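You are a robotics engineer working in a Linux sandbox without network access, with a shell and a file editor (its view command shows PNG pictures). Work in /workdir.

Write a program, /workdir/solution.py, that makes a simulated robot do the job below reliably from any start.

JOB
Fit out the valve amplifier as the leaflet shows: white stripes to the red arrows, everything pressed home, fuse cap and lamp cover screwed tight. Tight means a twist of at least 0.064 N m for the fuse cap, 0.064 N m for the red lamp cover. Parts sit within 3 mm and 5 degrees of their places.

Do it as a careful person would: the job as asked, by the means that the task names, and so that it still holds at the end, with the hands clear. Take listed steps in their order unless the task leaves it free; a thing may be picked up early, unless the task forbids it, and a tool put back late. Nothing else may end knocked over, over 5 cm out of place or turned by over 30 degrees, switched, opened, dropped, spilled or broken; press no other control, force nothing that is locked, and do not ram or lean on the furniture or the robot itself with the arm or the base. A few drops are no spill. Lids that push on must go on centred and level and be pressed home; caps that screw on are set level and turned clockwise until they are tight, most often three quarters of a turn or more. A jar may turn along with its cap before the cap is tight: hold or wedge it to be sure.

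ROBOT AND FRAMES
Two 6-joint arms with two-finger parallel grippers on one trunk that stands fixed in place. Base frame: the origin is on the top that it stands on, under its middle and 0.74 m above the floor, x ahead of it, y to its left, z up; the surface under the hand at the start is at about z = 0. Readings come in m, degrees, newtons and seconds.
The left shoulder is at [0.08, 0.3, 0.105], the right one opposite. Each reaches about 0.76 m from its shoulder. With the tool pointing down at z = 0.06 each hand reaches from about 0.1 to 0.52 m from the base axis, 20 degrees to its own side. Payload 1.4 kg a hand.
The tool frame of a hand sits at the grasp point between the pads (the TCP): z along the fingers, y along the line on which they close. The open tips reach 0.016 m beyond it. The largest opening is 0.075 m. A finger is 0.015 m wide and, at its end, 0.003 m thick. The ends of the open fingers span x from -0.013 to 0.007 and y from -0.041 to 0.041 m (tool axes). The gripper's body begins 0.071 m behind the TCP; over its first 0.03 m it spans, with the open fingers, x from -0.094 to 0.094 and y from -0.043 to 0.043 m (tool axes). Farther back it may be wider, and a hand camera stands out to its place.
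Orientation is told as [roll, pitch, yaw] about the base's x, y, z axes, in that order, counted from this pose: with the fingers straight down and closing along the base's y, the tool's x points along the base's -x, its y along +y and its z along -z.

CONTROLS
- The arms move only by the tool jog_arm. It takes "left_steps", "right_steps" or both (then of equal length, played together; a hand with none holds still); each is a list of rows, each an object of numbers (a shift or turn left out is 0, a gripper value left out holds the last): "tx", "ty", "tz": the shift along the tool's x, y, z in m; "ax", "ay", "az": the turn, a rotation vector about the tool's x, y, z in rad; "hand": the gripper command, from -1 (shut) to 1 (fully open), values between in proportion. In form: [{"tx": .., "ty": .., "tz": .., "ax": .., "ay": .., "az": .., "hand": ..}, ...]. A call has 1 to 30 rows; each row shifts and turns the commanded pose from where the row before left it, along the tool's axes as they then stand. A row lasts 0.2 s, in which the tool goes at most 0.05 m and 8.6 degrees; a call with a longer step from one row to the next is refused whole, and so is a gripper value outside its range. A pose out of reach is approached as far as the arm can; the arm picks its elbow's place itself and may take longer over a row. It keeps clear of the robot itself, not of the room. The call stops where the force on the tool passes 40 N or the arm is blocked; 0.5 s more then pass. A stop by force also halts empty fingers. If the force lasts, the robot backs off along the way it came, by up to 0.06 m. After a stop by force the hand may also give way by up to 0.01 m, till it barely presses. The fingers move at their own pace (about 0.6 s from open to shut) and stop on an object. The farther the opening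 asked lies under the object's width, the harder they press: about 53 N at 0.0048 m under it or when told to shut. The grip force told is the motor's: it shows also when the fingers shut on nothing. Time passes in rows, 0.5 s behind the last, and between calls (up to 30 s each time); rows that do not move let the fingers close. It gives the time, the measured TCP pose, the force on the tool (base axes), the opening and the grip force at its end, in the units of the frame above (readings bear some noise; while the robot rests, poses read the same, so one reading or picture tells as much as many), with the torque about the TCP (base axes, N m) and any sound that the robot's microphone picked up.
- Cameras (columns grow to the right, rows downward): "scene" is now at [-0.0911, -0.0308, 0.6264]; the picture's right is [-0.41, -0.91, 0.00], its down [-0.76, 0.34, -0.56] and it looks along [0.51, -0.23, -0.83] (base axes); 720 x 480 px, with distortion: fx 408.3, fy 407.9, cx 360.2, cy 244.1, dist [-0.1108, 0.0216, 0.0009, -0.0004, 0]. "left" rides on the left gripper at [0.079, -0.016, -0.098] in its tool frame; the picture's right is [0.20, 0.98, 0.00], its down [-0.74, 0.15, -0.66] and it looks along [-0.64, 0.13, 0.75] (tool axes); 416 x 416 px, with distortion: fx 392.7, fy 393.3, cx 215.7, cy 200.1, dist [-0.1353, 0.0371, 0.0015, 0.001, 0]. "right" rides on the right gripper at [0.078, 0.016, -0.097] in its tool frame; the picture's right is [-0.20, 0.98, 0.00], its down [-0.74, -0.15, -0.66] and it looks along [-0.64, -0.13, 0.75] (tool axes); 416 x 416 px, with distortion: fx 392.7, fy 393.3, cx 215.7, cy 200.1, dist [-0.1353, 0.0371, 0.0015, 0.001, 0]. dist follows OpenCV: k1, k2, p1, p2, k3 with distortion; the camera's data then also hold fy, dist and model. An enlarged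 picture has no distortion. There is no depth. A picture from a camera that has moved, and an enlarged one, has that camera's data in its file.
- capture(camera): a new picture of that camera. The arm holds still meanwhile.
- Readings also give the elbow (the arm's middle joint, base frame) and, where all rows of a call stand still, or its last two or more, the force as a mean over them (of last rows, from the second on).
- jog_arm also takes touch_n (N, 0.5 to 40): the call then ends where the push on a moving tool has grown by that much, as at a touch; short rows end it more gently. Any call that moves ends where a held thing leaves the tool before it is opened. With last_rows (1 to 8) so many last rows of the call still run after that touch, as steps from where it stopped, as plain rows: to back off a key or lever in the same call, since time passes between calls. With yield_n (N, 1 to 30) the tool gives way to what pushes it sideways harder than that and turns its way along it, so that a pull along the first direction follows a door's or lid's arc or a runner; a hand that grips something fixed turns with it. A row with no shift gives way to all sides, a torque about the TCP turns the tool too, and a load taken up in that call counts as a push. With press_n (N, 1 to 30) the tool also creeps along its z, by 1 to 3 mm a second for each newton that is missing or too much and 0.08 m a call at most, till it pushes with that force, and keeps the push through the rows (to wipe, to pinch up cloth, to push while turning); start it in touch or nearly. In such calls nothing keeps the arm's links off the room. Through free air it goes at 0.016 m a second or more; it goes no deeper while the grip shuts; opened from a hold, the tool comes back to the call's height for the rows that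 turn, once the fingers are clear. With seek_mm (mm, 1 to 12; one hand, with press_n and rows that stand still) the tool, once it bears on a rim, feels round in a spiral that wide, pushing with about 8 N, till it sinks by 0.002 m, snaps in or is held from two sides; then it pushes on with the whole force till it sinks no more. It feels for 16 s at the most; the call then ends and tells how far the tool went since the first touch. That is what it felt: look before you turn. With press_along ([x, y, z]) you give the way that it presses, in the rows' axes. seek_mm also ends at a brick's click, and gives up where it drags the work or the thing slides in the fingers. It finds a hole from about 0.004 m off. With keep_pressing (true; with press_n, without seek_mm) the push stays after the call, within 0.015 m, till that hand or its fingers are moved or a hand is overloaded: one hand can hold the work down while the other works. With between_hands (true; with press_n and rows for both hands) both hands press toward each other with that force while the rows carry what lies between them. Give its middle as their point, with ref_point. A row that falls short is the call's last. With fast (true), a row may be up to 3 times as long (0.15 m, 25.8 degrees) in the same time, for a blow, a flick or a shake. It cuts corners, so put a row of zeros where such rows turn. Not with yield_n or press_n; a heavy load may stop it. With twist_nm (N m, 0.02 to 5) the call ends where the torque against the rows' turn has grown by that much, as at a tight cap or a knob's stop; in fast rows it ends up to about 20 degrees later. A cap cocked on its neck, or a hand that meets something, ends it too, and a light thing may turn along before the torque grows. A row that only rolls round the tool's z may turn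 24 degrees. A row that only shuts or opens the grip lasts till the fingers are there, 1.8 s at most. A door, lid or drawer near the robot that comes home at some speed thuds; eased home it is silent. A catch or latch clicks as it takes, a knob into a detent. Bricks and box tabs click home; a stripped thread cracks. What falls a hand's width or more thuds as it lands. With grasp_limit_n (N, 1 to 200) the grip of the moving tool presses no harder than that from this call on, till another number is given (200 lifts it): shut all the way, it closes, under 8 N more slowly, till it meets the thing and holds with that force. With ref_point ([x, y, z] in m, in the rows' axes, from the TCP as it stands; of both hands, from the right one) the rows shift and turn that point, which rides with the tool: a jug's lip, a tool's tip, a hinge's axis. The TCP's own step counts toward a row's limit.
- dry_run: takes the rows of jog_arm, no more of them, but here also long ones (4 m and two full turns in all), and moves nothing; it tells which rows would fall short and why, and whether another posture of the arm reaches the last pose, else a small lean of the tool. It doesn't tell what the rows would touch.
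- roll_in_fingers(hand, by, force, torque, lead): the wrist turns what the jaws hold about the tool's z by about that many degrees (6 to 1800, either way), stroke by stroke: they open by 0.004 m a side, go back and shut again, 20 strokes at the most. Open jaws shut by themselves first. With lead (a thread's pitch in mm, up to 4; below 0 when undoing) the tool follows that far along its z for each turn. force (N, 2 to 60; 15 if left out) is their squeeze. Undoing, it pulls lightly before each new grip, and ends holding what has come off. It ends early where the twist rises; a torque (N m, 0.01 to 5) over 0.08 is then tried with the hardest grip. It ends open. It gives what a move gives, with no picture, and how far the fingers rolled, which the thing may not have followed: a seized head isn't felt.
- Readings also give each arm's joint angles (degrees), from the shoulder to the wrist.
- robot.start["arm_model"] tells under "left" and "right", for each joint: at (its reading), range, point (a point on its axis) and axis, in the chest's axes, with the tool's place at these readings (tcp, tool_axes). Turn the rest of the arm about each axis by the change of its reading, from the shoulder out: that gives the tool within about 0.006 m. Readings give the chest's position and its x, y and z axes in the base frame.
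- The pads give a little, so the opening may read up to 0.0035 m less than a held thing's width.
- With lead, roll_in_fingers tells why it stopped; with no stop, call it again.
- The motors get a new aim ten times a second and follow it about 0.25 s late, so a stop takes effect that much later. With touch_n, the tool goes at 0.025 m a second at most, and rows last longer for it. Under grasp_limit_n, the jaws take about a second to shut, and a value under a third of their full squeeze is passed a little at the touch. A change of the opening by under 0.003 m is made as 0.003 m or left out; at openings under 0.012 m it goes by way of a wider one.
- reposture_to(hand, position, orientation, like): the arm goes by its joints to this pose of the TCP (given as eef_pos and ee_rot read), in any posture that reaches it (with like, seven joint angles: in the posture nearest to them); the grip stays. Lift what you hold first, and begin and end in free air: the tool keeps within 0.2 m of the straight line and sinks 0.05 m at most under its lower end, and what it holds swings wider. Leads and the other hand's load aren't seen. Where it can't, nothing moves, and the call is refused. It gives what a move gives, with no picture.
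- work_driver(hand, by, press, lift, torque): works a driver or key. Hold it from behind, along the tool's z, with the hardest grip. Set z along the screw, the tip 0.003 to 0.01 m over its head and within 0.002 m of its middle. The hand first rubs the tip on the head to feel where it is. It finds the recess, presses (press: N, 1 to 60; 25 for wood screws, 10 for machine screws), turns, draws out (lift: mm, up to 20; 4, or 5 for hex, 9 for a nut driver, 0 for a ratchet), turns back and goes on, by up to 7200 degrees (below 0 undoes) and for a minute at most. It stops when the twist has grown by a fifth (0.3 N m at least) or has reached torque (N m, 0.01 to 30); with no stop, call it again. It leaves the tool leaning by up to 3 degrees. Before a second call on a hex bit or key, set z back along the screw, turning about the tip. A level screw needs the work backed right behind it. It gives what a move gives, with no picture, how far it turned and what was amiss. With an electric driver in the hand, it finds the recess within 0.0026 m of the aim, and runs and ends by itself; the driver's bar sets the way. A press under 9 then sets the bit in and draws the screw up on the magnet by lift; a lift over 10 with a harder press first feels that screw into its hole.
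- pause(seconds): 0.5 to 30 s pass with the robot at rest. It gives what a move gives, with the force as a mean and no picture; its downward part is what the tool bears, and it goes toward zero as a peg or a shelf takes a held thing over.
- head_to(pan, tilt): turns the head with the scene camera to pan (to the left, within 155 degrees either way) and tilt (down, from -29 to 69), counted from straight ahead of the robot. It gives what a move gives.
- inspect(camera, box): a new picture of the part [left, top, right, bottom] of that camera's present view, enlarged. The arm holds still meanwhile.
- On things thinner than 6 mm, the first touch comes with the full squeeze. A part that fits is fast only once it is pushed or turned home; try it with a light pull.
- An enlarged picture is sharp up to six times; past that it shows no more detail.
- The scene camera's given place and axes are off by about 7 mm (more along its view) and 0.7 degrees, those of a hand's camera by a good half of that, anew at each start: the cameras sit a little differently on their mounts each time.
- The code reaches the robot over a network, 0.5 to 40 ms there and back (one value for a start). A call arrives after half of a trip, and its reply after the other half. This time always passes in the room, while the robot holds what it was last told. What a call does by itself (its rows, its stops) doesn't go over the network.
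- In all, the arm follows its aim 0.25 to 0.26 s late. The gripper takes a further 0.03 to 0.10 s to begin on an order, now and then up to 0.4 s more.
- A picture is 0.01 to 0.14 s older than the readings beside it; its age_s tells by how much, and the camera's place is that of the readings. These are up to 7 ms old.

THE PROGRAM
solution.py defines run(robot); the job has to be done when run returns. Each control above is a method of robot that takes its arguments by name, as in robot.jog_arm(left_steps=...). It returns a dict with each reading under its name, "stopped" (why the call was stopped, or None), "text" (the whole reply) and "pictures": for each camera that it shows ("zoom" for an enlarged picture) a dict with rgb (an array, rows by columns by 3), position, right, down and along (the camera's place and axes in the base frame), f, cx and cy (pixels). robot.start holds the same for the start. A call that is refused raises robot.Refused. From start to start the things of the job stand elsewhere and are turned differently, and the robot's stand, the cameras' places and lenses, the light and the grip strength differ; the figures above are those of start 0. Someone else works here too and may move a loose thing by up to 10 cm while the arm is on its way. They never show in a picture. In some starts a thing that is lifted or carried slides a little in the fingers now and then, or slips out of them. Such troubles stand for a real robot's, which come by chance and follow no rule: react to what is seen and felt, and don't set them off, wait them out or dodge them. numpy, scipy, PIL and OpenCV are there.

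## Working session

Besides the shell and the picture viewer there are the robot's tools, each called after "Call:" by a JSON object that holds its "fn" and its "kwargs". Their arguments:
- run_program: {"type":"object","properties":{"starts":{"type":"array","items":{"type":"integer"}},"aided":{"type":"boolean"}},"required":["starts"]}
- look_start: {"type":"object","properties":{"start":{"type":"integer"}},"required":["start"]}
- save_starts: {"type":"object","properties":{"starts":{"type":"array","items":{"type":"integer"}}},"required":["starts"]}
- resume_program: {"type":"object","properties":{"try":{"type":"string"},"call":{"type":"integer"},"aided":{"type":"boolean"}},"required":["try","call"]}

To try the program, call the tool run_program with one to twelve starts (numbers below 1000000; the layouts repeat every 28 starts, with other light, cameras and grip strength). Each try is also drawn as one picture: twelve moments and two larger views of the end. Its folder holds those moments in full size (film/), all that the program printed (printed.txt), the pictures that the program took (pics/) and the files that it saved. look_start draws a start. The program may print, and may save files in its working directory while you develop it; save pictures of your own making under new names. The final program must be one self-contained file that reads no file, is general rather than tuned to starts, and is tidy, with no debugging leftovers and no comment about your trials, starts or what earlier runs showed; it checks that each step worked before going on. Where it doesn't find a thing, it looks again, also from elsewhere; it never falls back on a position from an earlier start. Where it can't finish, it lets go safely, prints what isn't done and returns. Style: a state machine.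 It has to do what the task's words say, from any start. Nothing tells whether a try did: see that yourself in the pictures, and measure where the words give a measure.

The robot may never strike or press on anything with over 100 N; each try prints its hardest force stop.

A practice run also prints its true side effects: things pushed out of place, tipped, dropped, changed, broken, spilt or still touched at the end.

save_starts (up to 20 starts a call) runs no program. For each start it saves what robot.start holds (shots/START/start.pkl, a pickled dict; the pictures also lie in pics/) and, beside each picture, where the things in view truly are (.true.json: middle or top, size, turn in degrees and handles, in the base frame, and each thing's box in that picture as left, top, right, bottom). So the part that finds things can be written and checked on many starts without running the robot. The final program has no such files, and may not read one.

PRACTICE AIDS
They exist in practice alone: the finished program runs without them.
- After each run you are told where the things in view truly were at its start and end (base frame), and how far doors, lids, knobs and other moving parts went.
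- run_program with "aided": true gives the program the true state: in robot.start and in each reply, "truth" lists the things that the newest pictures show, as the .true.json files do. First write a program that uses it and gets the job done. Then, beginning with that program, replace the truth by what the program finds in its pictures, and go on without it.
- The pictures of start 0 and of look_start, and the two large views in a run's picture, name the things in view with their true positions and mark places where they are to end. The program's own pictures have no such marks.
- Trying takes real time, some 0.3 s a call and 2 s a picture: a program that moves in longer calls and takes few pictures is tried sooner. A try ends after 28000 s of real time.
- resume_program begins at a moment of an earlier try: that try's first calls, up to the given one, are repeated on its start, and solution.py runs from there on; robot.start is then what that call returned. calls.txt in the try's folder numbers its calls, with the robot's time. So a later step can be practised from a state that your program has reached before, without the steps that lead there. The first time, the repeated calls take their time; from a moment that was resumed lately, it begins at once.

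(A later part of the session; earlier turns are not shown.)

```bash
cd /workdir; cat src/30_rig.py src/50_parts.py
```

```text
# ----------------------------------------------------------------------------
# The robot, moved in true (calibrated) poses
# ----------------------------------------------------------------------------

FULL_OPENING = 0.075
ROW_SECONDS = 0.2
JOINT_LAG = 0.3 * DEG
STIFFNESS = np.array([85.0, 85.0, 85.0, 12.0, 12.0, 12.0])
ROW_KEYS = ("tx", "ty", "tz", "ax", "ay", "az")
ROW_LIMITS = np.array([0.049, 8.4 * DEG])


def straight_poses(start, end, count):
    """Evenly spaced poses after the start, up to the end."""
    step = step_between(start, end)
    shares = np.arange(1, count + 1)[:, None] / count
    return start @ pose(Rotation.from_rotvec(shares * step[3:]).as_matrix(), shares * step[:3])


def rows_through(poses):
    return [dict(zip(ROW_KEYS, map(float, step))) for step in step_between(np.array(poses[:-1]), np.array(poses[1:]))]


def bent(side, joints, point, force):
    """What the soft arm has to be told, so that in this posture a point of the tool exerts that force."""
    return joints + slopes(lambda posture: apply(tool_pose(side, posture), point), joints)[1].T @ force / STIFFNESS


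class Rig:
    """The arms, the head and the cameras."""

    def __init__(self, robot):
        self.robot, self.reply = robot, robot.start
        self.calibration = Calibration(robot.start)
        self.commanded = {side: read_tool(robot.start, side) for side in SIDES}
        self.lenses = {name: Picture(name, data) for name, data in robot.start["pictures"].items()}
        self.aim = {side: FULL_OPENING for side in SIDES}
        self.stopped, self.heard = set(), ""

    def call(self, control, **arguments):
        try:
            reply = getattr(self.robot, control)(**arguments)
        except self.robot.Refused as refusal:
            raise Trouble(f"{control} was refused: {refusal}") from None
        self.heard += "".join(line for line in reply["text"].splitlines() if line.startswith("heard"))
        if "left_eef_pos" in reply:
            self.reply = reply
            for side in SIDES:
                self.calibration.arm_moved(side, self.read_joints(side))
        return reply

    def read_joints(self, side):
        joints = joints_for(side, read_tool(self.reply, side))
        told = np.array(self.reply[side + "_joint angles"])[[0, 1, 3, 4, 5, 6]] * DEG
        return joints if np.all(abs(joints - told) < 1 * DEG) else told

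    def joints(self, side):
        return self.calibration.true_joints(side, self.read_joints(side))

    def tool(self, side):
        return tool_pose(side, self.joints(side))

    def width(self, side):
        return self.reply[side + "_width"]

    def twist(self, side):
        """The torque on the tool about the upright."""
        return self.reply[side + "_ft_torque"][2]

    # Looking

    def turn_head(self, point):
        offset = point - self.lenses["scene"].told[:3, 3]
        tilt = np.arctan2(-offset[2], np.hypot(offset[0], offset[1]))
        self.call("head_to", pan=float(np.clip(heading(offset) / DEG, -150, 150)), tilt=float(np.clip(tilt / DEG, -25, 68)))
        self.calibration.head_moved()
        return self.look("scene")

    def look(self, camera):
        picture = Picture(camera, self.call("capture", camera=camera)["pictures"][camera])
        self.calibration.locate(picture)
        self.lenses[camera] = picture
        return picture

    def lens(self, camera):
        """The camera as it stands now, for telling where things will show."""
        lens = self.lenses[camera]
        view = Picture.__new__(Picture)
        view.__dict__.update(lens.__dict__)
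        if camera != "scene":
            view.told = read_tool(self.reply, camera) @ self.calibration.nominal_mount[camera]
        self.calibration.locate(view)
        return view

    def look_closely(self, camera, points, border=0.01):
        """An enlarged picture of these points, or None if they are out of view."""
        lens, points = self.lens(camera), np.reshape(points, (-1, 3))
        pixels = lens.project(points)
        if pixels.min() < -2000 or not lens.holds(pixels.mean(0), 4):
            return None
        half = (np.ptp(pixels, axis=0) / 2 + border / lens.scale_at(points.mean(0)))
        half = np.maximum(half, lens.size / 12)
        middle = (pixels.min(0) + pixels.max(0)) / 2
        low, high = np.maximum(middle - half, 0), np.minimum(middle + half, lens.size - 1)
        if np.all(high - low > 0.8 * lens.size):
            return self.look(camera)
        reply = self.call("inspect", camera=camera, box=[int(round(v)) for v in (*low, *high)])
        picture = Picture(camera, reply["pictures"]["zoom"])
        self.calibration.locate(picture)
        return picture

    # Moving

    def jog(self, side, joints, opening=None, **options):
        """Runs through true postures, one for each row. The fingers narrow in the first row or widen in the last."""
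        joints = np.reshape(joints, (-1, 6))
        if np.isnan(joints).any():
            raise Trouble("a pose is out of reach")
        anchors = np.unique(np.r_[np.arange(0, len(joints), 5), len(joints) - 1])
        errors = np.array([joints[k] - self.calibration.read_joints(side, joints[k]) for k in anchors])
        errors = np.column_stack([np.interp(np.arange(len(joints)), anchors, column) for column in errors.T])
        poses, limits = [self.commanded[side]], ROW_LIMITS * (3 if options.get("fast") else 1)
        for target in tool_pose(side, np.clip(joints - errors, JOINT_LOW, JOINT_HIGH)):
            sizes = np.linalg.norm(step_between(poses[-1], target).reshape(2, 3), axis=1)
            poses += list(straight_poses(poses[-1], target, 1 + int(max(sizes / limits))))
        rows = rows_through(poses)
        if opening is not None:
            rows[0 if opening < self.aim[side] else -1]["hand"] = self.grip_command(side, opening)
        for first in range(0, len(rows), 30):
            reply = self.call("jog_arm", **{side + "_steps": rows[first:first + 30]}, **options)
            if reply["stopped"] or "out of reach" in reply["text"]:
                self.commanded[side] = read_tool(reply, side)
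                self.stopped.add(side)
                if reply["stopped"]:
                    raise Trouble(f"the {side} arm has stopped: {reply['stopped']}")
                self.relax(side)
                if np.any(np.linalg.norm(step_between(self.commanded[side], poses[-1]).reshape(2, 3), axis=1) > (0.004, 3 * DEG)):
                    raise Trouble(f"a pose is out of the {side} arm's reach")
                return
        self.commanded[side] = poses[-1]

    def would_reach(self, side, tool):
        """Whether the robot lets the tool come to a pose, however near to its own body that is."""
        joints = joints_for(side, shifted(tool, 0.002 * unit(arm_root(side) * (1, 1, 0) - tool[:3, 3])))
        if np.isnan(joints).any() or own_arm_gaps(side, joints)[0] > 0.005:
            return True
        way = np.linspace(self.read_joints(side), self.calibration.read_joints(side, joints), 5)[1:]
        return "no clear posture" not in self.call("dry_run", **{side + "_steps": rows_through([self.commanded[side], *tool_pose(side, way)])})["text"]

    def relax(self, side):
        """After a stop, makes the pose in which the arm stands exactly its commanded one."""
        if side in self.stopped:
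            self.stopped.remove(side)
            told, reply = read_tool(self.reply, side), self.reply
            self.call("reposture_to", hand=side, position=reply[side + "_eef_pos"], orientation=reply[side + "_ee_rot"])
            self.commanded[side] = told

    def grip_command(self, side, opening):
        self.aim[side] = float(np.clip(opening, 0, FULL_OPENING))
        return 2 * self.aim[side] / FULL_OPENING - 1

    def set_fingers(self, side, opening, squeeze=200.0):
        self.call("jog_arm", **{side + "_steps": [{"hand": self.grip_command(side, opening)}]}, grasp_limit_n=squeeze)

    def glide(self, side, target, speed=0.08, lead=0.0):
        """Moves the tool in a straight line; the lead is added to the joints to make up for their lag."""
        start = self.tool(side)
        step = step_between(start, target)
        count = int(np.ceil(max(np.linalg.norm(step[:3]) / (speed * ROW_SECONDS), np.linalg.norm(step[3:]) / (6 * DEG), 1)))
        self.jog(side, joints_for(side, straight_poses(start, target, count)) + lead)

    def lead_toward(self, side, target):
        """By how much the joints have to be told past a pose to get there."""
        return JOINT_LAG * np.clip((joints_for(side, target) - self.joints(side)) / JOINT_LAG, -1, 1)

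    def push(self, side, point, force):
        """Bends the soft arm so that a point of the tool pushes straight down; returns how high the point then is."""
        told = self.calibration.true_joints(side, joints_for(side, self.commanded[side]))
        goal = bent(side, self.joints(side), point, -UP * force)
        self.jog(side, told + np.array([0.4, 0.75, 1, 1])[:, None] * (goal - told))
        return apply(self.tool(side), point)[2]

    def ease(self, side):
        """Takes the push off the arm."""
        told = self.calibration.true_joints(side, joints_for(side, self.commanded[side]))
        self.jog(side, np.linspace(told, self.joints(side), 3)[1:])


class Descent:
    """Brings a point of the tool exactly over a place and lowers it from there.

    Friction leaves each joint short of its aim by a steady amount if it always comes from
    the same side, so each approach starts a little higher and learns from the one before.
    """

    def __init__(self, rig, side, point, target):
        self.rig, self.side, self.point, self.target = rig, side, point, target
        run_up = joints_for(side, shifted(target, 0.007 * UP)) - joints_for(side, target)
        self.run_up = np.copysign(np.maximum(abs(run_up), 0.7 * DEG), run_up)
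        self.lead = -JOINT_LAG * np.sign(self.run_up)

    def miss(self):
        return apply(self.rig.tool(self.side), self.point) - apply(self.target, self.point)

    def hover_at(self, target, tolerance):
        self.target, goal = target, joints_for(self.side, target)
        for _ in range(4):
            self.rig.jog(self.side, [goal + self.run_up] * 2 + [goal + share * self.run_up + self.lead for share in (0.4, 0)])
            self.lead = np.clip(self.lead + goal - self.rig.joints(self.side), -4 * JOINT_LAG, 4 * JOINT_LAG)
            if np.linalg.norm(self.miss()[:2]) < tolerance:
                return

    def sink(self, depth, speed=0.02):
        """Goes down by so much; returns how far the point has stayed above that."""
        start, self.target = self.target, shifted(self.target, -depth * UP)
        poses = straight_poses(start, self.target, int(np.ceil(max(abs(depth) / (speed * ROW_SECONDS), 1))))
        self.rig.jog(self.side, joints_for(self.side, poses) + self.lead)
        return self.miss()[2]

    def feel_down(self, rim, level):
        """Lowers the point in short steps past a rim, till it is held up or at the level; returns how high it then is."""
        for stop in np.unique(np.maximum(rim - np.array([0.004, 0.009, 0.02, 0.045, 0.07]), level - 0.001))[::-1]:
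            short = self.sink(max(apply(self.target, self.point)[2] - stop, 0), 0.02 if stop > rim - 0.01 else 0.04)
            if short > 0.0028 and self.sink(0.0025) - short > 0.0012:
                break
        return apply(self.rig.tool(self.side), self.point)[2]


# ----------------------------------------------------------------------------
# The parts and the bench
# ----------------------------------------------------------------------------

@dataclass(eq=False)
class Kind:
    """A sort of part, round about its z, with the foot at z = 0. The tables are in mm.

    body:     (height, radius) along its outside
    look:     (height, radius, colour) along the surface that shows, each colour for the stretch up to there
    mark:     colour and height of the patch by which it is spotted
    holds:    the heights at which it can be pinched
    stripe:   the heights between which its white stripe lies
    """

    name: str
    count: int
    body: list
    look: list
    mark: tuple
    holds: tuple
    stripe: tuple = None

    def __post_init__(self):
        self.heights, self.radii = np.array(self.body).T * MM
        self.length, self.radius = self.heights[-1], self.radii.max()
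        self.least = 0.42 if self.stripe else 0.5 if self.length > 0.05 else 0.55

    def radius_at(self, height):
        return np.interp(height, self.heights, self.radii)


def valve(name, count, colour, base_top, glass, plates, holds):
    """A valve: pins, a striped base, and clear glass with grey plates and a silvered dome inside."""
    low, high, radius = plates
    top = glass[-1][0]
    look = [(2, 0, None), (2, 9.8, None), (14, 9.8, "grey" if colour == "black" else None), (14, 14, colour), (base_top, 14, colour),
            (base_top, 5, None), (low, 5, None), (low, radius, "grey"), (high, radius, "grey"), (high, 5, "grey"), (top - 9, 5, None),
            (top - 9, 10, None), (top - 4, 8, "grey"), (top - 2, 0, "grey"), (base_top, 14, None)]
    look += [(height, width - 0.4, "glass") for height, width in glass]
    return Kind(name, count, [(0, 10), (13.9, 10), (14, 14.2), (base_top, 14.2)] + glass, look, (colour, 24), holds,
                (17, base_top - 2))


TALL = valve("tall valve", 2, "black", 33, [(37, 16), (90, 16), (97, 12), (100, 5)], (43, 81, 10.5), (52, 66, 80))
RECTIFIER = valve("rectifier valve", 1, "red", 36, [(78, 19), (96, 13), (106, 12.5), (112, 5)], (47, 92, 9.5), (26, 76, 103))
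SHORT = valve("short valve", 3, "brown", 33, [(35, 13.6), (67, 13.6), (73, 10), (76, 4)], (43, 58, 9.5), (25, 46, 58))
CAPACITOR = Kind("blue capacitor", 2, [(0, 10), (13.9, 10), (14, 14.2), (27.9, 14.2), (28, 17), (80, 17), (82, 15)],
                 [(2, 0, None), (2, 9.8, None), (14, 9.8, None), (14, 14.2, "black"), (28, 14.2, "black"), (28, 16, "blue"),
                  (29, 17, "blue"), (80, 17, "blue"), (82, 15, "blue"), (82, 13.5, "blue"), (82, 0, "metal")], ("blue", 55),
                 (42, 56, 70), (16, 26))
SHIELD = Kind("valve shield", 3, [(0, 17.5), (68, 17.2), (70, 15.5)],
              [(68, 0, None), (68, 16.3, "grey"), (0, 16.5, "inside"), (0, 17.5, "steel"), (68, 17.2, "steel"), (70, 15.5, "steel"),
               (70, 7.5, "steel"), (70, 0, "inside")], ("pale", 35), (22, 40, 56))
KNOB = Kind("cream knob", 4, [(0, 11.5), (2.9, 11.5), (3, 9.6), (17, 8.3)],
            [(9, 0, None), (9, 3, None), (0, 3, None), (0, 11.5, "cream"), (3, 11.5, "cream"), (3, 9.6, "cream"),
             (16, 8.4, "cream"), (17, 7.6, "cream"), (17, 0, "cream")], ("cream", 10), (9, 12))
COVER = Kind("red lamp cover", 1, [(0, 10), (10, 10), (14, 8.3), (19, 7.8), (23, 5.3), (25, 1)],
             [(20, 0, None), (20, 7, "dark"), (0, 7, "dark"), (0, 9.8, "red"), (10, 9.6, "red"), (14, 8.2, "red"),
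              (19, 7.7, "red"), (22, 6.2, "red"), (24, 3.8, "red"), (25, 0, "red")], ("red", 12), (7, 16))
CAP = Kind("fuse cap", 1, [(0, 10), (18, 10)],
           [(15, 0, None), (15, 7, "black"), (0, 7, "black"), (0, 9.7, "black"), (16, 9.5, "black"), (18, 8, "black"), (18, 0, "black")],
           ("black", 9), (9, 13))
BULB = Kind("pilot bulb", 1, [(0, 4.3), (12, 4.3), (22, 4.6), (26, 2)],
            [(0, 0, None), (0, 4.3, "brass"), (12, 4.3, "brass"), (14, 4.6, "cream"), (22, 4.6, "cream"), (24.8, 3.2, "cream"),
             (26, 0, "cream")], ("cream", 20), (19,))
FUSE = Kind("white fuse", 1, [(0, 3), (32, 3)],
            [(0, 0, None), (0, 3.1, "grey"), (6, 3.1, "grey"), (6, 2.9, None), (26, 2.9, "pale"), (26, 3.1, None), (32, 3.1, "grey"),
             (32, 0, "grey")], ("pale", 22), (27,))
KINDS = [CAPACITOR, SHORT, RECTIFIER, COVER, KNOB, SHIELD, BULB, TALL, CAP, FUSE]

FUSE_IN_STAND = Kind("fuse in its stand", 1, [(0, 9), (12, 9), (12.1, 3), (32, 3)],
                     [(0, 9, None), (12, 9, "dark"), (12, 4, "dark"), (12, 2.9, None), (26, 2.9, "pale"), (26, 3.1, None),
                      (32, 3.1, "grey"), (32, 0, "grey")], None, ())
FUSE_POST = Kind("fuse holder", 1, [(0, 9.5), (24, 6.6)],
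                 [(0, 9.5, None), (17.5, 9.5, "black"), (17.5, 6.6, "black"), (23, 6.6, None), (24, 6.2, "steel"), (24, 3.5, "steel"),
                  (24, 0, "black")], None, ())
LAMP_POST = Kind("lamp holder", 1, [(0, 9.5), (12, 6.5)],
                 [(0, 9.5, None), (6, 9.5, "steel"), (6, 6.5, "steel"), (12, 6.5, "steel"), (12, 0, "steel")], None, ())
SOCKET = Kind("valve socket", 8, [(0, 15.8), (3.5, 15.8)], [], None, ())
SHAFT = Kind("knob shaft", 4, [(0, 5.5), (13, 3)], [], None, ())

STRIPE_ANGLES = np.arange(180) * 2 * DEG


def resting_frame(foot, axis):
    """A frame for a part that has just been found: the raised stripe of a lying valve is mostly to one side."""
    return along_axis(axis, foot, (-1, 0, 0) if abs(axis[2]) > 0.8 else np.cross(UP, axis))


@dataclass(eq=False)
class Part:
    """A part; the x of its frame points to where its stripe is or most likely is."""

    kind: Kind
    frame: np.ndarray
    quality: float = 0.0
    fitted: bool = False
    oriented: bool = False
    examined: bool = False
    handled: bool = False
    safe: bool = False
    setbacks: int = 0
    shunned: list = field(default_factory=list)
    stripe_seen: bool = False
    no_stripe: np.ndarray = field(default_factory=lambda: np.zeros(len(STRIPE_ANGLES), bool))

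    def point(self, height):
        return self.frame[:3, 3] + np.multiply.outer(height, self.frame[:3, 2])

    @property
    def middle(self):
        return self.point(self.kind.length / 2)

    @property
    def stands(self):
        return abs(self.frame[2, 2]) > 0.8

    def move_to(self, foot, axis):
        """Takes a new pose and keeps the spin, unless the part is turned end for end."""
        if axis @ self.frame[:3, 2] > 0:
            self.frame = along_axis(axis, foot, self.frame[:3, 0])
        else:
            self.frame, self.stripe_seen, self.no_stripe = resting_frame(foot, axis), False, np.zeros_like(self.no_stripe)

    @property
    def sure(self):
        return self.handled or self.quality > self.kind.least

    @property
    def in_rack(self):
        return bool(self.kind.stripe) and self.stands and abs(self.frame[2, 3] - RACK_FOOT) < 0.006

    @property
    def in_stand(self):
        return self.kind is FUSE and self.stands and abs(self.frame[2, 3] - TRAY_TOP) < 0.003

    def dislike(self, side, joints):
        """A cost for postures near those in which something has gone wrong with this part."""
        return sum(2.5 * np.exp(-(sweep(joints, bad) / 3) ** 2) for arm, bad in self.shunned if arm == side)

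    def corners(self):
        return np.concatenate([solid.corners() for solid in self.solids()])

    def solids(self):
        kind = self.kind
        if kind.stripe:
            return [cylinder(self.frame, 0.0142, 0.002, 0.04), cylinder(self.frame, kind.radius, 0.028, kind.length)]
        return [cylinder(self.frame, kind.radius, 0, kind.length)]

    def spheres(self):
        """Spheres (x, y, z, radius) that fill the part, in its own frame."""
        kind, spheres = self.kind, []
        ball = min(kind.radius / 2, 0.006)
        for height in np.linspace(ball, kind.length - ball, 2 + int(kind.length / 0.022)):
            out = max(kind.radius_at(height) - ball, 0)
            spheres += [(out * x, out * y, height, ball) for x, y, _ in circle(6)]
        return np.array(spheres)


FUSE_HOLDER, LAMP_HOLDER = (-0.0637, -0.086), (-0.0637, -0.148)
RACK_HALF, RACK_TOP, RACK_FOOT = (0.124, 0.062), 0.022, 0.008
RACK_HOLES = [(x, y) for x in (-0.093, -0.031, 0.031, 0.093) for y in (-0.031, 0.031)]
TRAY_HALF, TRAY_TOP = (0.124, 0.07), 0.008
FUSE_STANDS, STAND_TOP = [(-0.092, 0.04), (-0.092, -0.006)], 0.02
LEAFLET_LEAN, LEAFLET_HEIGHT, LEAFLET_HALF = 30 * DEG, 0.305, 0.21
MAT = (-0.405, -0.5), (0.375, 0.55)


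def on_mat(chassis, points, border=0.0):
    flat = apply(inverse(chassis), points)[..., :2]
    return np.all((flat > np.add(MAT[0], border)) & (flat < np.subtract(MAT[1], border)), -1)


class Bench:
    """The chassis, what stands round it, and the parts that are known."""

    def __init__(self, chassis):
        self.chassis, self.parts = chassis, []
        self.rack, self.tray = chassis @ flat_pose(0.02, 0.288, 0), chassis @ flat_pose(0.02, -0.3, 0)
        self.leaflet = chassis @ flat_pose(0.18, -0.002, 0)

    def move_chassis(self, chassis):
        """Takes a better pose of the chassis, and with it of what is so far only known by it."""
        change, self.chassis = chassis @ inverse(self.chassis), chassis
        self.rack, self.tray, self.leaflet = change @ self.rack, change @ self.tray, change @ self.leaflet

    def fixtures(self):
        """What both hides things and stands in the way."""
        chassis = self.chassis
        sheet = self.leaflet @ pose(axis_turn(1, LEAFLET_LEAN))
        return trunk_solids() + [
            box(chassis, (-0.091, -0.192, -0.1), (0.099, 0.188, DECK_Z)),
            box(chassis, (0.042, -0.181, 0), (0.087, -0.093, 0.124)), box(chassis, (0.042, 0.131, 0), (0.091, 0.184, 0.105)),
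            cylinder(chassis, 0.0095, 0, 0.075, FUSE_HOLDER), cylinder(chassis, 0.0066, 0, 0.081, FUSE_HOLDER),
            cylinder(chassis, 0.0095, 0, 0.0625, LAMP_HOLDER), cylinder(chassis, 0.0066, 0, 0.069, LAMP_HOLDER),
            box(self.rack, (-RACK_HALF[0], -RACK_HALF[1], -0.1), (*RACK_HALF, RACK_TOP)),
            box(self.tray, (-TRAY_HALF[0], -TRAY_HALF[1], -0.1), (*TRAY_HALF, TRAY_TOP)),
            box(sheet, (0, -LEAFLET_HALF, 0), (0.004, LEAFLET_HALF, LEAFLET_HEIGHT)),
            cylinder(chassis, 0.095, -0.1, 0.03, (0.095, 0.505))]

    def obstacles(self, without=()):
        chassis = self.chassis
        room = [box(chassis, (-1, MAT[0][1] - 0.2, 0), (1, MAT[0][1] - 0.005, 1.5)), box(chassis, (MAT[1][0], -1, 0), (0.6, 1.5, 1.5)),
                box(self.leaflet, (0.06, -LEAFLET_HALF, 0), (0.2, LEAFLET_HALF, 0.1)),
                box(chassis, (0.1, 0.68, 0), (0.4, 1.2, 0.28)), cylinder(chassis, 0.06, 0, 0.075, (0.095, 0.505))]
        room += [cylinder(chassis, 0.003, 0, 0.069, shaft) for shaft in SHAFTS]
        room += [cylinder(self.tray, 0.009, 0, STAND_TOP, stand) for stand in FUSE_STANDS]
        return self.fixtures() + room + [solid for part in self.parts if part not in without for solid in part.solids()]

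    def missing(self, kind):
        return kind.count - sum(part.kind is kind and part.sure for part in self.parts)

    def loose(self, kind=None):
        return [part for part in self.parts if not part.fitted and kind in (None, part.kind)]

    def ground(self, sight, pixels):
        """Where the rays of these pixels meet the rack, the tray or the mat."""
        places = sight.picture.on_level(pixels, 0.001)
        for frame, half, top in ((self.tray, TRAY_HALF, TRAY_TOP), (self.rack, RACK_HALF, RACK_TOP)):
            above = sight.picture.on_level(pixels, top + 0.001)
            inside = [np.all(abs(apply(inverse(frame), points)[:, :2]) < np.add(half, 0.002), 1) for points in (above, places)]
            places = np.where(np.any(inside, 0)[:, None], above, places)
        return places

    def ground_cells(self):
        """Points just above all the open ground."""
        cells = apply(self.chassis, level_grid(*np.transpose(MAT), 0.008, 0.015).reshape(-1, 3))
        cells[:, 2] += np.where(self.on_rack(cells), RACK_TOP, TRAY_TOP * (self.off_tray(cells) == 0))
        return cells[(gaps(self.fixtures(), cells[:, None], 0.005, floor=False) > 0) & (self.chance_of_parts(cells) > 0)]

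    def chance_of_parts(self, points):
        """How likely a part is to be at these places: within an arm's reach, and hardly behind the leaflet."""
        reach = np.min([np.linalg.norm(points - arm_root(side), axis=1) for side in SIDES], 0)
        x, y, _ = apply(inverse(self.leaflet), points).T
        chance = (reach < 0.72) * on_mat(self.chassis, points, 0.015) * np.interp(points[:, 0], (0.03, 0.12), (0.0, 1.0))
        return chance * np.where((x > 0) & (abs(y) < LEAFLET_HALF), 0.1, 1.0)

    def off_tray(self, points):
        """How far points lie beside the tray."""
        return np.linalg.norm(np.maximum(abs(apply(inverse(self.tray), points)[..., :2]) - TRAY_HALF, 0), axis=-1)

    def on_rack(self, points):
        return np.all(abs(apply(inverse(self.rack), points)[..., :2]) < RACK_HALF, -1)

    def hole_near(self, point):
        """The bottom of the rack's nearest hole."""
        holes = apply(self.rack, np.insert(RACK_HOLES, 2, RACK_FOOT, axis=1))
        return holes[np.argmin(np.linalg.norm(holes - point, axis=1))]

    def stood(self, kind, place, upright=True):
        """The foot and axis of a part that stands at that place."""
        if self.on_rack(place):
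            ground = RACK_FOOT if kind.stripe else RACK_TOP
        else:
            ground = TRAY_TOP if self.off_tray(place) == 0 else 0.0
        return np.array([*place[:2], ground if upright else ground + kind.length]), UP if upright else -UP

    def rested(self, kind, middle, axis):
        """The foot and axis with which a part rests that is about so."""
        return self.stood(kind, middle, axis[2] > 0) if abs(axis[2]) > 0.8 else self.laid(kind, middle, heading(axis))

    def laid(self, kind, middles, headings):
        """Feet and axes of a part that has come to lie at these places, on the mat, the tray or both."""
        level = np.stack([np.cos(headings), np.sin(headings), 0 * headings], -1)
        along = np.union1d(kind.heights, np.linspace(0, kind.length, 9)) - kind.length / 2
        radii = kind.radius_at(along + kind.length / 2)
        beside = self.off_tray(middles[..., None, :] + along[:, None] * level[..., None, :])
        least = np.maximum(radii, np.where(beside < radii, TRAY_TOP + np.sqrt(np.maximum(radii ** 2 - beside ** 2, 0)), 0))
        rises = np.arange(-12, 12.1, 1.0) * DEG
        middle_z = (least[..., None, :] - rises[:, None] * along).max(-1)
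        rise = rises[np.argmin(middle_z + 1e-4 * abs(rises), -1)]
        axes = unit(level + rise[..., None] * UP)
        return middles * (1, 1, 0) + middle_z.min(-1)[..., None] * UP - axes * kind.length / 2, axes


@dataclass(eq=False)
class Seat:
    """A place on the chassis, in the leaflet's step.

    A part's foot meets it at the rim, finds its way in from as far off as the play, and is home at the level,
    under that push (N). The camera sees both best when the foot is as high as the view over the rim.
    Where there is a slide, the part is slid in aslant from so far off; it is below zero if the part has the hole.
    """

    step: int
    kind: Kind
    place: tuple
    level: float
    rim: float
    play: float
    push: float
    view: float = 0.012
    holder: Kind = None
    slide: float = 0.0
    part: Part = None
    done: bool = False
    setbacks: int = 0

    @property
    def lift(self):
        return self.rim - self.level + self.view

    def frame(self, chassis):
        return chassis @ flat_pose(*self.place, np.pi, self.level)


def leaflet_seats():
    sockets = [(2, TALL, BACK_SOCKETS[0]), (2, TALL, BACK_SOCKETS[1]), (2, RECTIFIER, BACK_SOCKETS[2])]
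    sockets += [(3, CAPACITOR, place) for place in FRONT_SOCKETS[3:]] + [(4, SHORT, place) for place in FRONT_SOCKETS[:3]]
    seats = [Seat(step, kind, place, 0.045, SOCKET_Z, 0.002, 26, holder=SOCKET) for step, kind, place in sockets]
    seats += [Seat(5, SHIELD, place, 0.057, 0.045 + SHORT.length, 0.002, 20) for place in FRONT_SOCKETS[:3]]
    seats += [Seat(6, FUSE, FUSE_HOLDER, 0.063, 0.081, 0.0005, 5, 0.018, FUSE_POST, 0.0022),
              Seat(6, BULB, LAMP_HOLDER, 0.057, 0.069, 0.0007, 5, 0.022, LAMP_POST, 0.0022),
              Seat(7, CAP, FUSE_HOLDER, 0.078, 0.09, 0.0007, 4, 0.018, FUSE_POST),
              Seat(7, COVER, LAMP_HOLDER, 0.066, 0.083, 0.0007, 4, 0.018, LAMP_POST)]
    return seats + [Seat(8, KNOB, place, 0.059, 0.0685, 0.001, 20, holder=SHAFT, slide=-0.0022) for place in SHAFTS]
```

```bash
cd /workdir; cat src/80_eyes.py; cat dev/wrap.py dev/w_all.py
```

```text
# ----------------------------------------------------------------------------
# Moving the arms about, and looking
# ----------------------------------------------------------------------------

class Arms:
    """Moves one arm at a time among all that is known, with the other one parked."""

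    def __init__(self, rig, bench):
        self.rig, self.bench = rig, bench
        self.side, self.held, self.grip = "right", None, None
        self.unexplored = [box(bench.chassis, (-0.2, -0.6, -0.1), (0.5, 0.6, 0.11))]

    def router(self, side, opening):
        on_tool, other = hand_spheres(side, opening), other_side(side)
        if self.held and side == self.side:
            spheres = self.held.spheres()
            on_tool = np.vstack([on_tool, np.column_stack([apply(self.grip, spheres[:, :3]), spheres[:, 3]])])
        return Router(side, self.bench.obstacles([self.held]) + self.unexplored + idle_arm(other, self.rig.joints(other)), on_tool)

    def move(self, side, goal, opening=None):
        router = self.router(side, min(self.rig.width(side), opening or FULL_OPENING))
        self.rig.jog(side, router.rows(router.route(self.rig.joints(side), goal)), opening, fast=True)
        self.rig.relax(side)

    def park(self, side):
        if sweep(self.rig.joints(side), PARK) > 1:
            self.move(side, PARK)

    def park_both(self):
        for side in (self.side, other_side(self.side)):
            self.park(side)

    def can_reach(self, goal):
        try:
            self.router(self.side, self.rig.width(self.side)).route(self.rig.joints(self.side), goal)
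        except Trouble:
            return False
        return True

    def travel(self, side, goal, opening=None):
        self.park(other_side(side))
        self.side = side
        self.move(side, goal, opening)

    def follow(self):
        """Brings the held part's pose up to date; returns the tool's."""
        tool = self.rig.tool(self.side)
        self.held.frame = tool @ self.grip
        return tool

    def views(self, side, point, distances):
        """Postures in which the hand's camera looks at a point from clear air, and its poses there."""
        swing, slope, roll, distance = (grid.ravel() for grid in np.meshgrid(
            heading(circle(18)), np.array([5, 20, 35, 48]) * DEG, heading(circle(18)), distances))
        turns = axis_turn(2, swing) @ axis_turn(1, slope) @ axis_turn(2, roll) @ TOOL_DOWN
        cameras = pose(turns, point + distance[:, None] * (0.12 * turns[..., 1] - turns[..., 2]))
        joints = joints_for(side, cameras @ inverse(self.rig.calibration.mount(side)))
        good = np.flatnonzero(joint_margin(joints) > 6 * DEG)
        good = good[empty_hand(side, FULL_OPENING, self.bench.obstacles() + self.unexplored).gaps(joints[good]) > 0.025]
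        return joints[good], cameras[good]


class Eyes:
    """Keeps the bench and the calibration up to date from pictures."""

    def __init__(self, rig, bench, arms):
        self.rig, self.bench, self.arms = rig, bench, arms
        self.gains = {camera: np.ones(3) for camera in rig.lenses}
        self.unseen = np.zeros((0, 3))

    def screens(self, camera, without=(), fixtures=None):
        rig, solids = self.rig, list(self.bench.fixtures() if fixtures is None else fixtures)
        solids += [solid for part in self.bench.parts if part.sure and part not in without for solid in part.solids()]
        solids += [solid for side in SIDES if side != camera for solid in arm_solids(side, rig.joints(side))]
        fingers = [corners for side in SIDES for corners in finger_corners(rig.tool(side), rig.width(side))]
        return Screens([solid.corners() for solid in solids] + fingers)

    def sight(self, picture, without=(), fixtures=None):
        screens = self.screens(picture.camera, without, fixtures)
        gains = white_balance(picture, self.bench.chassis, screens)
        if gains is not None:
            self.gains[picture.camera] = gains
        return Sight(picture, self.gains[picture.camera], screens)

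    def register(self, picture, reach):
        """Takes in the marks of the chassis that a picture shows; returns how many."""
        return self.rig.calibration.take_in(picture, self.screens(picture.camera), reach)

    # Calibrating

    def calibrate(self):
        rig, bench = self.rig, self.bench
        rig.turn_head(bench.chassis[:3, 3])
        corners = apply(bench.chassis, [(x, y, DECK_Z) for x in (-0.09, 0.09) for y in (-0.17, 0.17)])
        if not self.register(rig.look_closely("scene", corners), 0.025):
            raise Trouble("the chassis does not show clearly")
        for side in SIDES:
            bench.move_chassis(rig.calibration.chassis)
            self.calibrate_arm(side)
        rig.calibration.fix_chassis()
        bench.move_chassis(rig.calibration.chassis)

    def calibrate_arm(self, side):
        """Looks at the chassis in postures that differ as much as they can."""
        rig, used, pictures, good = self.rig, [], [], 0
        for y in (0.1, -0.1, 0.05, -0.05, 0.0, 0.1, -0.1, 0.05, -0.05):
            joints, cameras = self.arms.views(side, apply(self.bench.chassis, (0, y + 0.03 * SIDES[side], DECK_Z)), (0.22, 0.28, 0.36))
            if len(joints) and good < 5:
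                novelty = np.min([np.minimum(abs(joints - before)[:, 3:], 50 * DEG).sum(1) for before in used], 0) if used else 0
                best = np.argmin(8 * cameras[:, 2, 3] + 4 * cameras[:, 2, 2] + sweep(joints, rig.joints(side)) / 10 - novelty / (30 * DEG))
                used.append(joints[best])
                self.arms.travel(side, joints[best], FULL_OPENING)
                pictures.append(rig.look(side))
                good += self.register(pictures[-1], 0.025) > 0
        self.arms.park(side)
        rig.calibration.take_in_fingertips(pictures + [rig.look(side)], rig.width(side))
        if good < 2:
            raise Trouble(f"the {side} hand's camera does not find the chassis")

    # Finding parts

    def survey(self):
        """Goes over the whole mat with the head's camera."""
        rig, bench, wide, tiles = self.rig, self.bench, [], []
        for y in np.arange(-0.39, 0.6, 0.225):
            wide.append(rig.turn_head(apply(bench.chassis, (0, y, 0))))
            for x in (-0.23, 0, 0.24):
                tile = rig.look_closely("scene", apply(bench.chassis, [(x + u, y + v, 0.02) for u in (-0.12, 0.12) for v in (-0.113, 0.113)]), 0.05)
                if tile:
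                    self.register(tile, 0.012)
                    tiles.append(tile)
        rig.calibration.head_moved()
        for picture in wide + tiles:
            rig.calibration.locate(picture)
        sights = [self.sight(picture, fixtures=bench.fixtures()[:-4]) for picture in wide + tiles]
        bench.rack = fit_outline(sights, bench.rack, board_outline(RACK_HALF, RACK_TOP), "wood")
        bench.tray = fit_outline(sights, bench.tray, board_outline(TRAY_HALF, TRAY_TOP), "wood")
        bench.leaflet = fit_outline(sights, bench.leaflet, leaflet_outline, "pale")
        sights, screens = sights[len(wide):], self.screens("scene")
        for sight in sights:
            sight.screens = screens
        bench.rack = max((fit_rack(sight, bench.rack, 0.008) for sight in sights), key=lambda fit: fit[1])[0]
        self.arms.unexplored, self.unseen = [], bench.ground_cells()
        self.take_stock(sights)

    def take_stock(self, sights):
        """Adds the missing parts that show to the bench, in the place of doubtful ones, and strikes off the ground that was seen."""
        bench = self.bench
        bench.parts = [part for part in bench.parts if part.sure or not any(sight.sees(part.middle) for sight in sights)]
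        fuse = find_fuse(sights, bench) if bench.missing(FUSE) else None
        bench.parts += [fuse] if fuse else []
        kinds = KINDS
        while kinds:
            found = [part for part in find_parts(sights, bench, [kind for kind in kinds if bench.missing(kind) > 0])
                     if not any(overlap(part, other) or overlap(other, part) for other in bench.parts)]
            bench.parts += found
            kinds = [kind for kind in KINDS if any(part.kind is kind and part.sure for part in found)]
        ranked = sorted(bench.parts, key=lambda part: -part.quality - part.fitted)
        bench.parts = [part for kind in KINDS for part in [part for part in ranked if part.kind is kind][:kind.count]]
        for sight in sights:
            pixels = sight.picture.project(self.unseen)
            bare = (sight.share(pixels, COLOURS.index("ground")) > 0.6) | (sight.picture.camera != "scene")
            self.unseen = self.unseen[~(bare & sight.picture.holds(pixels, 25) & sight.sees(self.unseen))]

    def review(self, picture, chosen=None):
        """Measures the loose parts that a hand's picture shows whole, gives up those that are gone, and takes in new ones."""
        sight = self.sight(picture)
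        for part in self.bench.loose():
            sight.screens = self.screens(picture.camera, [part])
            whole = sight.sees(part.corners() + 0.002 * UP).mean() > 0.8 and picture.scale_at(part.middle) < 0.0009
            if part is chosen or whole and not part.examined and not part.in_rack:
                met = refit(sight, self.bench, part)
                part.quality = max(met, part.quality)
                if met < DOUBTFUL * part.kind.least:
                    self.give_up(part)
        sight.screens = self.screens(picture.camera)
        self.take_stock([sight])

    def give_up(self, part):
        """Strikes a part off the bench and marks the ground round it to be searched."""
        self.bench.parts.remove(part)
        cells = self.bench.ground_cells()
        far = np.linalg.norm(self.unseen - part.middle, axis=1) >= 0.13
        self.unseen = np.vstack([self.unseen[far], cells[np.linalg.norm(cells - part.middle, axis=1) < 0.13]])

    def search(self):
        """Looks with a hand's camera at the likeliest ground not yet seen; returns whether there was any."""
        rig, bench = self.rig, self.bench
        sure = [solid for part in bench.parts if part.sure for solid in part.solids()]
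        while len(self.unseen):
            weights = bench.chance_of_parts(self.unseen) * (gaps(sure, self.unseen[:, None], 0.006, floor=False) > 0)
            for part in bench.parts:
                weights += (not part.sure) * 5 * (np.linalg.norm(self.unseen - part.middle, axis=1) < 0.025)
            apart = np.linalg.norm(self.unseen[:, None] - self.unseen, axis=-1)
            centre = np.argmax((apart < 0.07) @ weights)
            if weights[apart[centre] < 0.07].sum() < 2:
                break
            target, near, choices = self.unseen[centre], apart[centre] < 0.16, []
            screens = Screens([solid.corners() for solid in bench.fixtures() + sure])
            for side in SIDES:
                joints, cameras = self.arms.views(side, target, (0.24, 0.32))
                effort = sweep(joints, rig.joints(side)) / 60 + 0.1 * (side != self.arms.side)
                for index in np.argsort(effort + cameras[:, 2, 2])[:120:2]:
                    pixels = rig.lenses[side].project(self.unseen[near], cameras[index])
                    shows = rig.lenses[side].holds(pixels, 30) & (pixels[:, 1] < 280) & ~screens.hide(cameras[index, :3, 3], self.unseen[near])
                    choices.append((weights[near] @ shows * np.exp(-effort[index]), side, joints[index]))
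            gain, side, joints = max(choices, key=lambda choice: choice[0], default=(0, None, None))
            if gain > 1:
                self.arms.travel(side, joints, FULL_OPENING)
                picture = rig.look(side)
                self.register(picture, 0.008)
                self.review(picture)
                self.unseen = self.unseen[np.linalg.norm(self.unseen - target, axis=1) > 0.02]
                return True
            self.unseen = self.unseen[apart[centre] > 0.04]
        return False

    # Looking at one part

    def look_with_hand(self):
        picture = self.rig.look(self.arms.side)
        self.register(picture, 0.008)
        return picture

    def examine(self, part):
        """Measures a part from a clear view of its side, and of its end if that tells which way round it is."""
        rig, choices = self.rig, []
        screens, slant = Screens([solid.corners() for solid in self.bench.obstacles([part])]), 0.6 if part.kind is SHIELD else 0.0
        for side, distances in itertools.product(SIDES, ((0.2, 0.26), (0.33, 0.4))):
            joints, cameras = self.arms.views(side, part.middle, distances)
            facing = unit(cameras[:, :3, 3] - part.middle) @ part.frame[:3, 2]
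            costs = sweep(joints, rig.joints(side)) / 15 + (side != self.arms.side) + 4 * np.maximum(abs(abs(facing) - slant), 0.3 - slant / 3)
            for index in np.argsort(costs)[:40]:
                hidden = screens.hide(cameras[index, :3, 3], part.corners() + 0.002 * UP).mean()
                choices.append((costs[index] + 10 * hidden + 15 * distances[0], side, joints[index]))
        if choices:
            _, side, joints = sorted(choices, key=lambda choice: choice[0])[min(7 * part.setbacks, len(choices) - 1)]
            self.arms.travel(side, joints, FULL_OPENING)
            self.review(self.look_with_hand(), part)
        if part not in self.bench.parts:
            raise Trouble(f"no {part.kind.name} shows where it was expected")
        part.examined = True

    def check(self, part):
        """Measures a part once more from just short of the hold on it."""
        bench, picture = self.bench, self.look_with_hand()
        sight = self.sight(picture, [part])
        if part.in_rack:
            bench.rack = fit_rack(sight, bench.rack, 0.008)[0]
        met = refit(sight, bench, part, 0.002)
        if met < DOUBTFUL * part.kind.least:
            part.examined = False
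            raise Trouble(f"the {part.kind.name} does not show from above the hold")
        foot, axis = bench.rested(part.kind, part.middle, part.frame[:3, 2])
        if met > part.kind.least:
            part.frame = self.rig.calibration.take_in_level(picture, part.middle, foot[2] + axis[2] * part.kind.length / 2) @ part.frame

    def look_in_hand(self, target=None, level=None):
        """Measures how the part sits between the fingers, with its foot on the level if that is known.

        Returns the sight, which also takes in the target.
        """
        arms, rig, part = self.arms, self.rig, self.arms.held
        arms.follow()
        picture = self.look_with_hand()
        tool = arms.follow()
        if part.kind.length < 0.05:
            picture = rig.look_closely(arms.side, np.vstack([part.corners()] + ([] if target is None else [target])), 0.008) or picture
        sight = self.sight(picture, [part])
        if fit_held(sight, part, tool) < 0.5 * part.kind.least:
            raise Mistaken(f"what the fingers hold does not look like the {part.kind.name}")
        if level is not None:
            ray = part.frame[:3, 3] - sight.eye
            part.frame = shifted(part.frame, ray * np.clip((level - part.frame[2, 3]) / ray[2], -0.015, 0.015))
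        if part.kind.stripe:
            find_stripe(sight, part)
        arms.grip = inverse(tool) @ part.frame
        sight.screens = self.screens(arms.side, fixtures=[])
        return sight

    def find_holder(self, sight, kind, place):
        """Where the foot of a holder on the deck shows."""
        frame, met = fit_edges(sight, kind, pose(place=place), place, 0.0018 * np.eye(6)[:2])
        return frame[:3, 3] if met > DOUBTFUL * kind.least else place

    def find_seated(self, part):
        """The pose of a part in its seat as the hand's camera shows it from close by, or None where no such part shows."""
        rig, picture = self.rig, self.look_with_hand()
        if part.kind.length < 0.05:
            picture = rig.look_closely(self.arms.side, part.corners(), 0.015) or picture
        sight = self.sight(picture, [part])
        moves = np.diag([0.001, 0.001, 0.002, 2 * DEG, 2 * DEG, 0])
        frame, met = fit_near(sight, part.kind, part.frame, part.frame[:3, 3], moves, np.outer((-3, -1.5, 2, 4), np.eye(6)[2]))
        return frame if met > DOUBTFUL * part.kind.least else None
"""Dev harness: logs states, saves annotated pictures and a record of looks."""
import sys,time,pickle,warnings,traceback,os; sys.path.insert(0,'/workdir/dev'); warnings.simplefilter('ignore')
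import sol
from sol import *
np.set_printoptions(precision=1,suppress=True,linewidth=220)
_f=open('log.txt','w'); _t=time.time(); J=[None]; TR=[[]]; TC=[None]; N=[0]; LIMIT=[1500]
def L(*a): print('%4.0f'%(J[0].rig.reply['clock'] if J[0] else 0),*a,file=_f,flush=True)
def extra(r): return ' | '.join(l for l in r['text'].split('\n') if not l.startswith(('left_','right_','chest','head','clock','left joints','right joints','truth')))
def around(obj,name,after=None,before=None):
    f=getattr(obj,name)
    def g(*a,**k):
        s=before(*a,**k) if before else None
        r=f(*a,**k)
        if after: after(r,s,*a,**k)
        return r
    setattr(obj,name,g)
def ch(p): return apply(inverse(J[0].bench.chassis),p)*1000
def truth_of(part):
    if TC[0] is None or J[0].bench is None: return None
    G=J[0].bench.chassis@inverse(TC[0]); T=[(apply(G,t['centre']),t) for t in TR[0] if t['name']==part.kind.name and 'centre' in t]
    if not T: return None
    c,t=min(T,key=lambda e:np.linalg.norm(e[0]-part.middle)); return c,wrap(t.get('yaw',0)*DEG+heading(G[:3,0])),t.get('tilt')
def vs(part):
    t=truth_of(part)
    return '' if t is None else 'err %s tyaw %.0f/%.0f ttilt %s'%((part.middle-t[0])*1000,t[1]/DEG,heading(part.frame[:3,0 if part.stands else 2])/DEG,t[2])
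def line(im,p,pts,col,closed=False):
    px=p.project(pts)
    if px.min()>-3000: cv2.polylines(im,[np.round((px*2+.5)*16).astype(np.int32)],closed,col,1,cv2.LINE_AA,4)
def outline(im,p,kind,frame,col):
    for h in (0,kind.length) if not kind.stripe else (.002,.014,.033,kind.length):
        line(im,p,apply(frame,kind.radius_at(h)*circle(24)+h*UP),col,True)
    if kind.stripe: line(im,p,apply(frame,[(.0143,0,.012),(.0143,0,.016)]),(0,0,255))
def shot(tag,sight,part,**k):
    N[0]+=1; p=sight.picture; im=cv2.resize(p.rgb[...,::-1].copy(),None,fx=2,fy=2,interpolation=cv2.INTER_CUBIC)
    outline(im,p,part.kind,part.frame,(0,255,0)); cv2.putText(im,'%d %s %s'%(N[0],tag,part.kind.name),(5,22),0,.7,(0,255,255),2)
    os.makedirs('m',exist_ok=True); cv2.imwrite('m/%03d.jpg'%N[0],im); rig=J[0].rig; B=J[0].bench
    d=dict(p.__dict__); d['rgb']=cv2.imencode('.png',p.rgb)[1]
    pickle.dump(dict(tag=tag,pic=d,kind=part.kind.name,frame=part.frame,truth=truth_of(part),gains=J[0].eyes.gains[p.camera],joints={s:rig.joints(s) for s in SIDES},width={s:rig.width(s) for s in SIDES},
      chassis=B.chassis,rack=B.rack,tray=B.tray,leaflet=B.leaflet,parts=[(q.kind.name,q.frame,q.quality,q.fitted) for q in B.parts if q is not part],**k),open('m/%03d.pkl'%N[0],'wb'))
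    return '#%d'%N[0]
def harness(robot,steps=None,kinds=None):
    job=Job(robot); J[0]=job; rig=job.rig
    if steps:
        for s in job.seats: s.done=s.step not in steps or bool(kinds and s.kind not in kinds)
    FO=lambda side:np.array(rig.reply[side+'_contact_force'])
    def jogged(side,joints,*a,**k): Q['jog']=np.reshape(joints,(-1,6))
    around(rig,'jog',before=jogged)
    def called(r,s,control,**k):
        if 'truth' in r and control in('capture','inspect'):
            TR[0]=r['truth']
            for t in r['truth']:
                if t['name']=='amplifier chassis': TC[0]=flat_pose(*t['centre'][:2],(t['yaw']+90)*DEG)@pose(place=(-.0045,.002,0))
        if r.get('stopped') or 'heard' in r['text'] or 'out of reach' in r['text']: L('   !',control,extra(r)[:300])
        if 'out of reach' in r['text'] and control=='jog_arm': L('     rows',np.round(Q['jog'][::3]/DEG).astype(int).tolist())
    around(rig,'call',called)
    for st in State:
        if st is State.DONE: continue
        def make(st,f):
            def g():
                t=time.process_time()
                if rig.reply['clock']>LIMIT[0] and st is State.CHOOSE: L('TIME LIMIT'); return State.FINISH
                if rig.reply['clock']>LIMIT[0]+150: raise RuntimeError('time limit')
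                try: r=f()
                except Trouble as e: L('TROUBLE in',st.value,':',e); raise
                B=job.bench; x=''
                if st in(State.SURVEY,State.SEARCH): x=str([(k.name,int(B.missing(k))) for k in KINDS if B.missing(k)])+' unseen %d'%len(job.eyes.unseen)
                if st is State.CHOOSE and r is State.APPROACH: x='=== %s at %s stands %d may_seat %d cost %.1f %s'%(job.part.kind.name,ch(job.part.middle),job.part.stands,job.may_seat,job.pick.cost,job.pick.side)
                if st is State.CARRY: x='-> %s %s'%('SEAT' if isinstance(job.place,Seat) else 'hole' if isinstance(job.place,Hole) else 'stand' if job.frame[2,2]>.8 else 'lay',ch(job.frame[:3,3]))+' toolz %s'%(rig.tool(job.arms.side)[:3,2]*100)
                L(st.value,'cpu %.1f'%(time.process_time()-t),x); return r
            return g
        setattr(job,st.value,make(st,getattr(job,st.value)))
    def refitted(r,s,sight,bench,part,*a):
        if sight.picture.camera!='scene' and job.plan and part is job.part: L('   check',shot('check',sight,part,prior=s),'q %.2f'%r,'moved',(part.frame[:3,3]-s[:3,3])*1000,'stripe',int(part.stripe_seen),'or',int(part.oriented),vs(part))
    around(sol,'refit',refitted,lambda sight,bench,part,*a:part.frame.copy())
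    Q={}
    _fs=sol.find_stripe
    def held(r,s,sight,part,tool):
        Q.update(held=r)
        if r<.5*part.kind.least: L('   MISTAKEN',shot('hand',sight,part,prior=part.frame,level=None),'q %.2f'%r,vs(part))
    around(sol,'fit_held',held); around(sol,'find_stripe',lambda r,s,*a:Q.update(stripe=r))
    around(Eyes,'register',lambda r,s,*a:Q.update(reg=r))
    around(Eyes,'give_up',lambda r,s,e,part:L('   GIVE UP',part.kind.name,ch(part.middle)))
    around(rig.calibration,'take_in_level',lambda r,s,p,point,level:L('   level %.1f'%((point[2]-level)*1000),'->',(apply(r,point)-point)*1000))
    def looked(r,s,eyes,target=None,level=None):
        part=eyes.arms.held; d=step_between(s,eyes.arms.grip)
        L('   inhand',shot('hand',r,part,prior=rig.tool(eyes.arms.side)@s,level=level),'q %.2f'%Q['held'],'reg',Q['reg'],'stripe',int(Q.get('stripe',0)),'d',d[:3]*1000,d[3:]/DEG,'foot',ch(part.frame[:3,3]),vs(part))
    around(Eyes,'look_in_hand',looked,lambda eyes,*a,**k:eyes.arms.grip.copy())
    around(Eyes,'find_holder',lambda r,s,eyes,sight,kind,place:L('   holder',ch(r),'d',(r-place)*1000))
    def racked(r,s,sight,rack,reach):
        if sight.picture.camera!='scene': L('   rack n',r[1],'d',(r[0][:2,3]-rack[:2,3])*1000,'%.1f'%(heading((inverse(rack)@r[0])[:3,0])/DEG))
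    around(sol,'fit_rack',racked)
    around(rig,'push',lambda r,s,side,point,force:L('   push',force,'foot',ch(apply(rig.tool(side),point)),'F',FO(side)))
    around(Hands,'take',lambda r,s,h,part,pick:L('   take w %.1f'%(h.width*1000),'miss',step_between(pick.tool,rig.tool(pick.side))[:3]*1000,'F',FO(pick.side),'g',rig.reply[pick.side+'_grasp_force']))
    around(sol,'fit_near',lambda r,s,sight,*a:Q.update(near=r,sight=sight))
    def confirmed(r,s,eyes,part):
        f,m=Q['near']; x=''; p=Part(part.kind,f.copy())
        if part.kind.stripe: x='stripe %d %.1f'%(_fs(Q['sight'],p),wrap(heading(p.frame[:3,0])-heading(job.bench.chassis[:3,0])-np.pi)/DEG)
        t=truth_of(part)
        if t and part.kind.stripe: x+=' TRUEYAW %.1f'%(wrap(t[1]-heading(job.bench.chassis[:3,0]))/DEG)
        L('   CONFIRM',shot('confirm',Q['sight'],p,prior=part.frame),part.kind.name,'q %.2f'%m,'d',(f[:3,3]-part.frame[:3,3])*1000,'tilt %.1f'%(np.arccos(f[2,2])/DEG),vs(part),x)
    around(Eyes,'find_seated',confirmed)
    foot=lambda:ch(apply(rig.tool(job.arms.side),job.arms.grip[:3,3]))
    around(Hands,'slide_in',lambda r,s,h,place,frame,way:L('   slide',way,'->',r,'foot',foot(),'aim',ch(frame[:3,3])))
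    around(Hands,'lower_in',lambda r,s,h,place,frame:L('   lower ->',r,'foot',foot(),'aim',ch(frame[:3,3])))
    around(Hands,'stir',lambda r,s,h,frame,height,radius:L('   stir %.1f from %.1f'%(radius*1000,height*1000),'foot',foot()))
    around(rig,'twist',lambda r,s,side:L('   twist %.2f'%r,'w %.1f'%(rig.width(side)*1000),'z %.1f'%(rig.tool(side)[2,3]*1000),'F',FO(side)))
    around(rig,'would_reach',lambda r,s,side,tool:r or L('   would not reach',side,own_arm_gaps(side,joints_for(side,tool))*1000))
    return job
def go(job):
    try: job.run()
    except Exception: L(traceback.format_exc()); print('CRASH')
    L('END real %.0f cpu %.0f'%(time.time()-_t,time.process_time()))
import sys; sys.path.insert(0,'/workdir/dev')
from wrap import *
def run(robot):
    sol.MOST_SETBACKS=16; LIMIT[0]=1500
    go(harness(robot))
```

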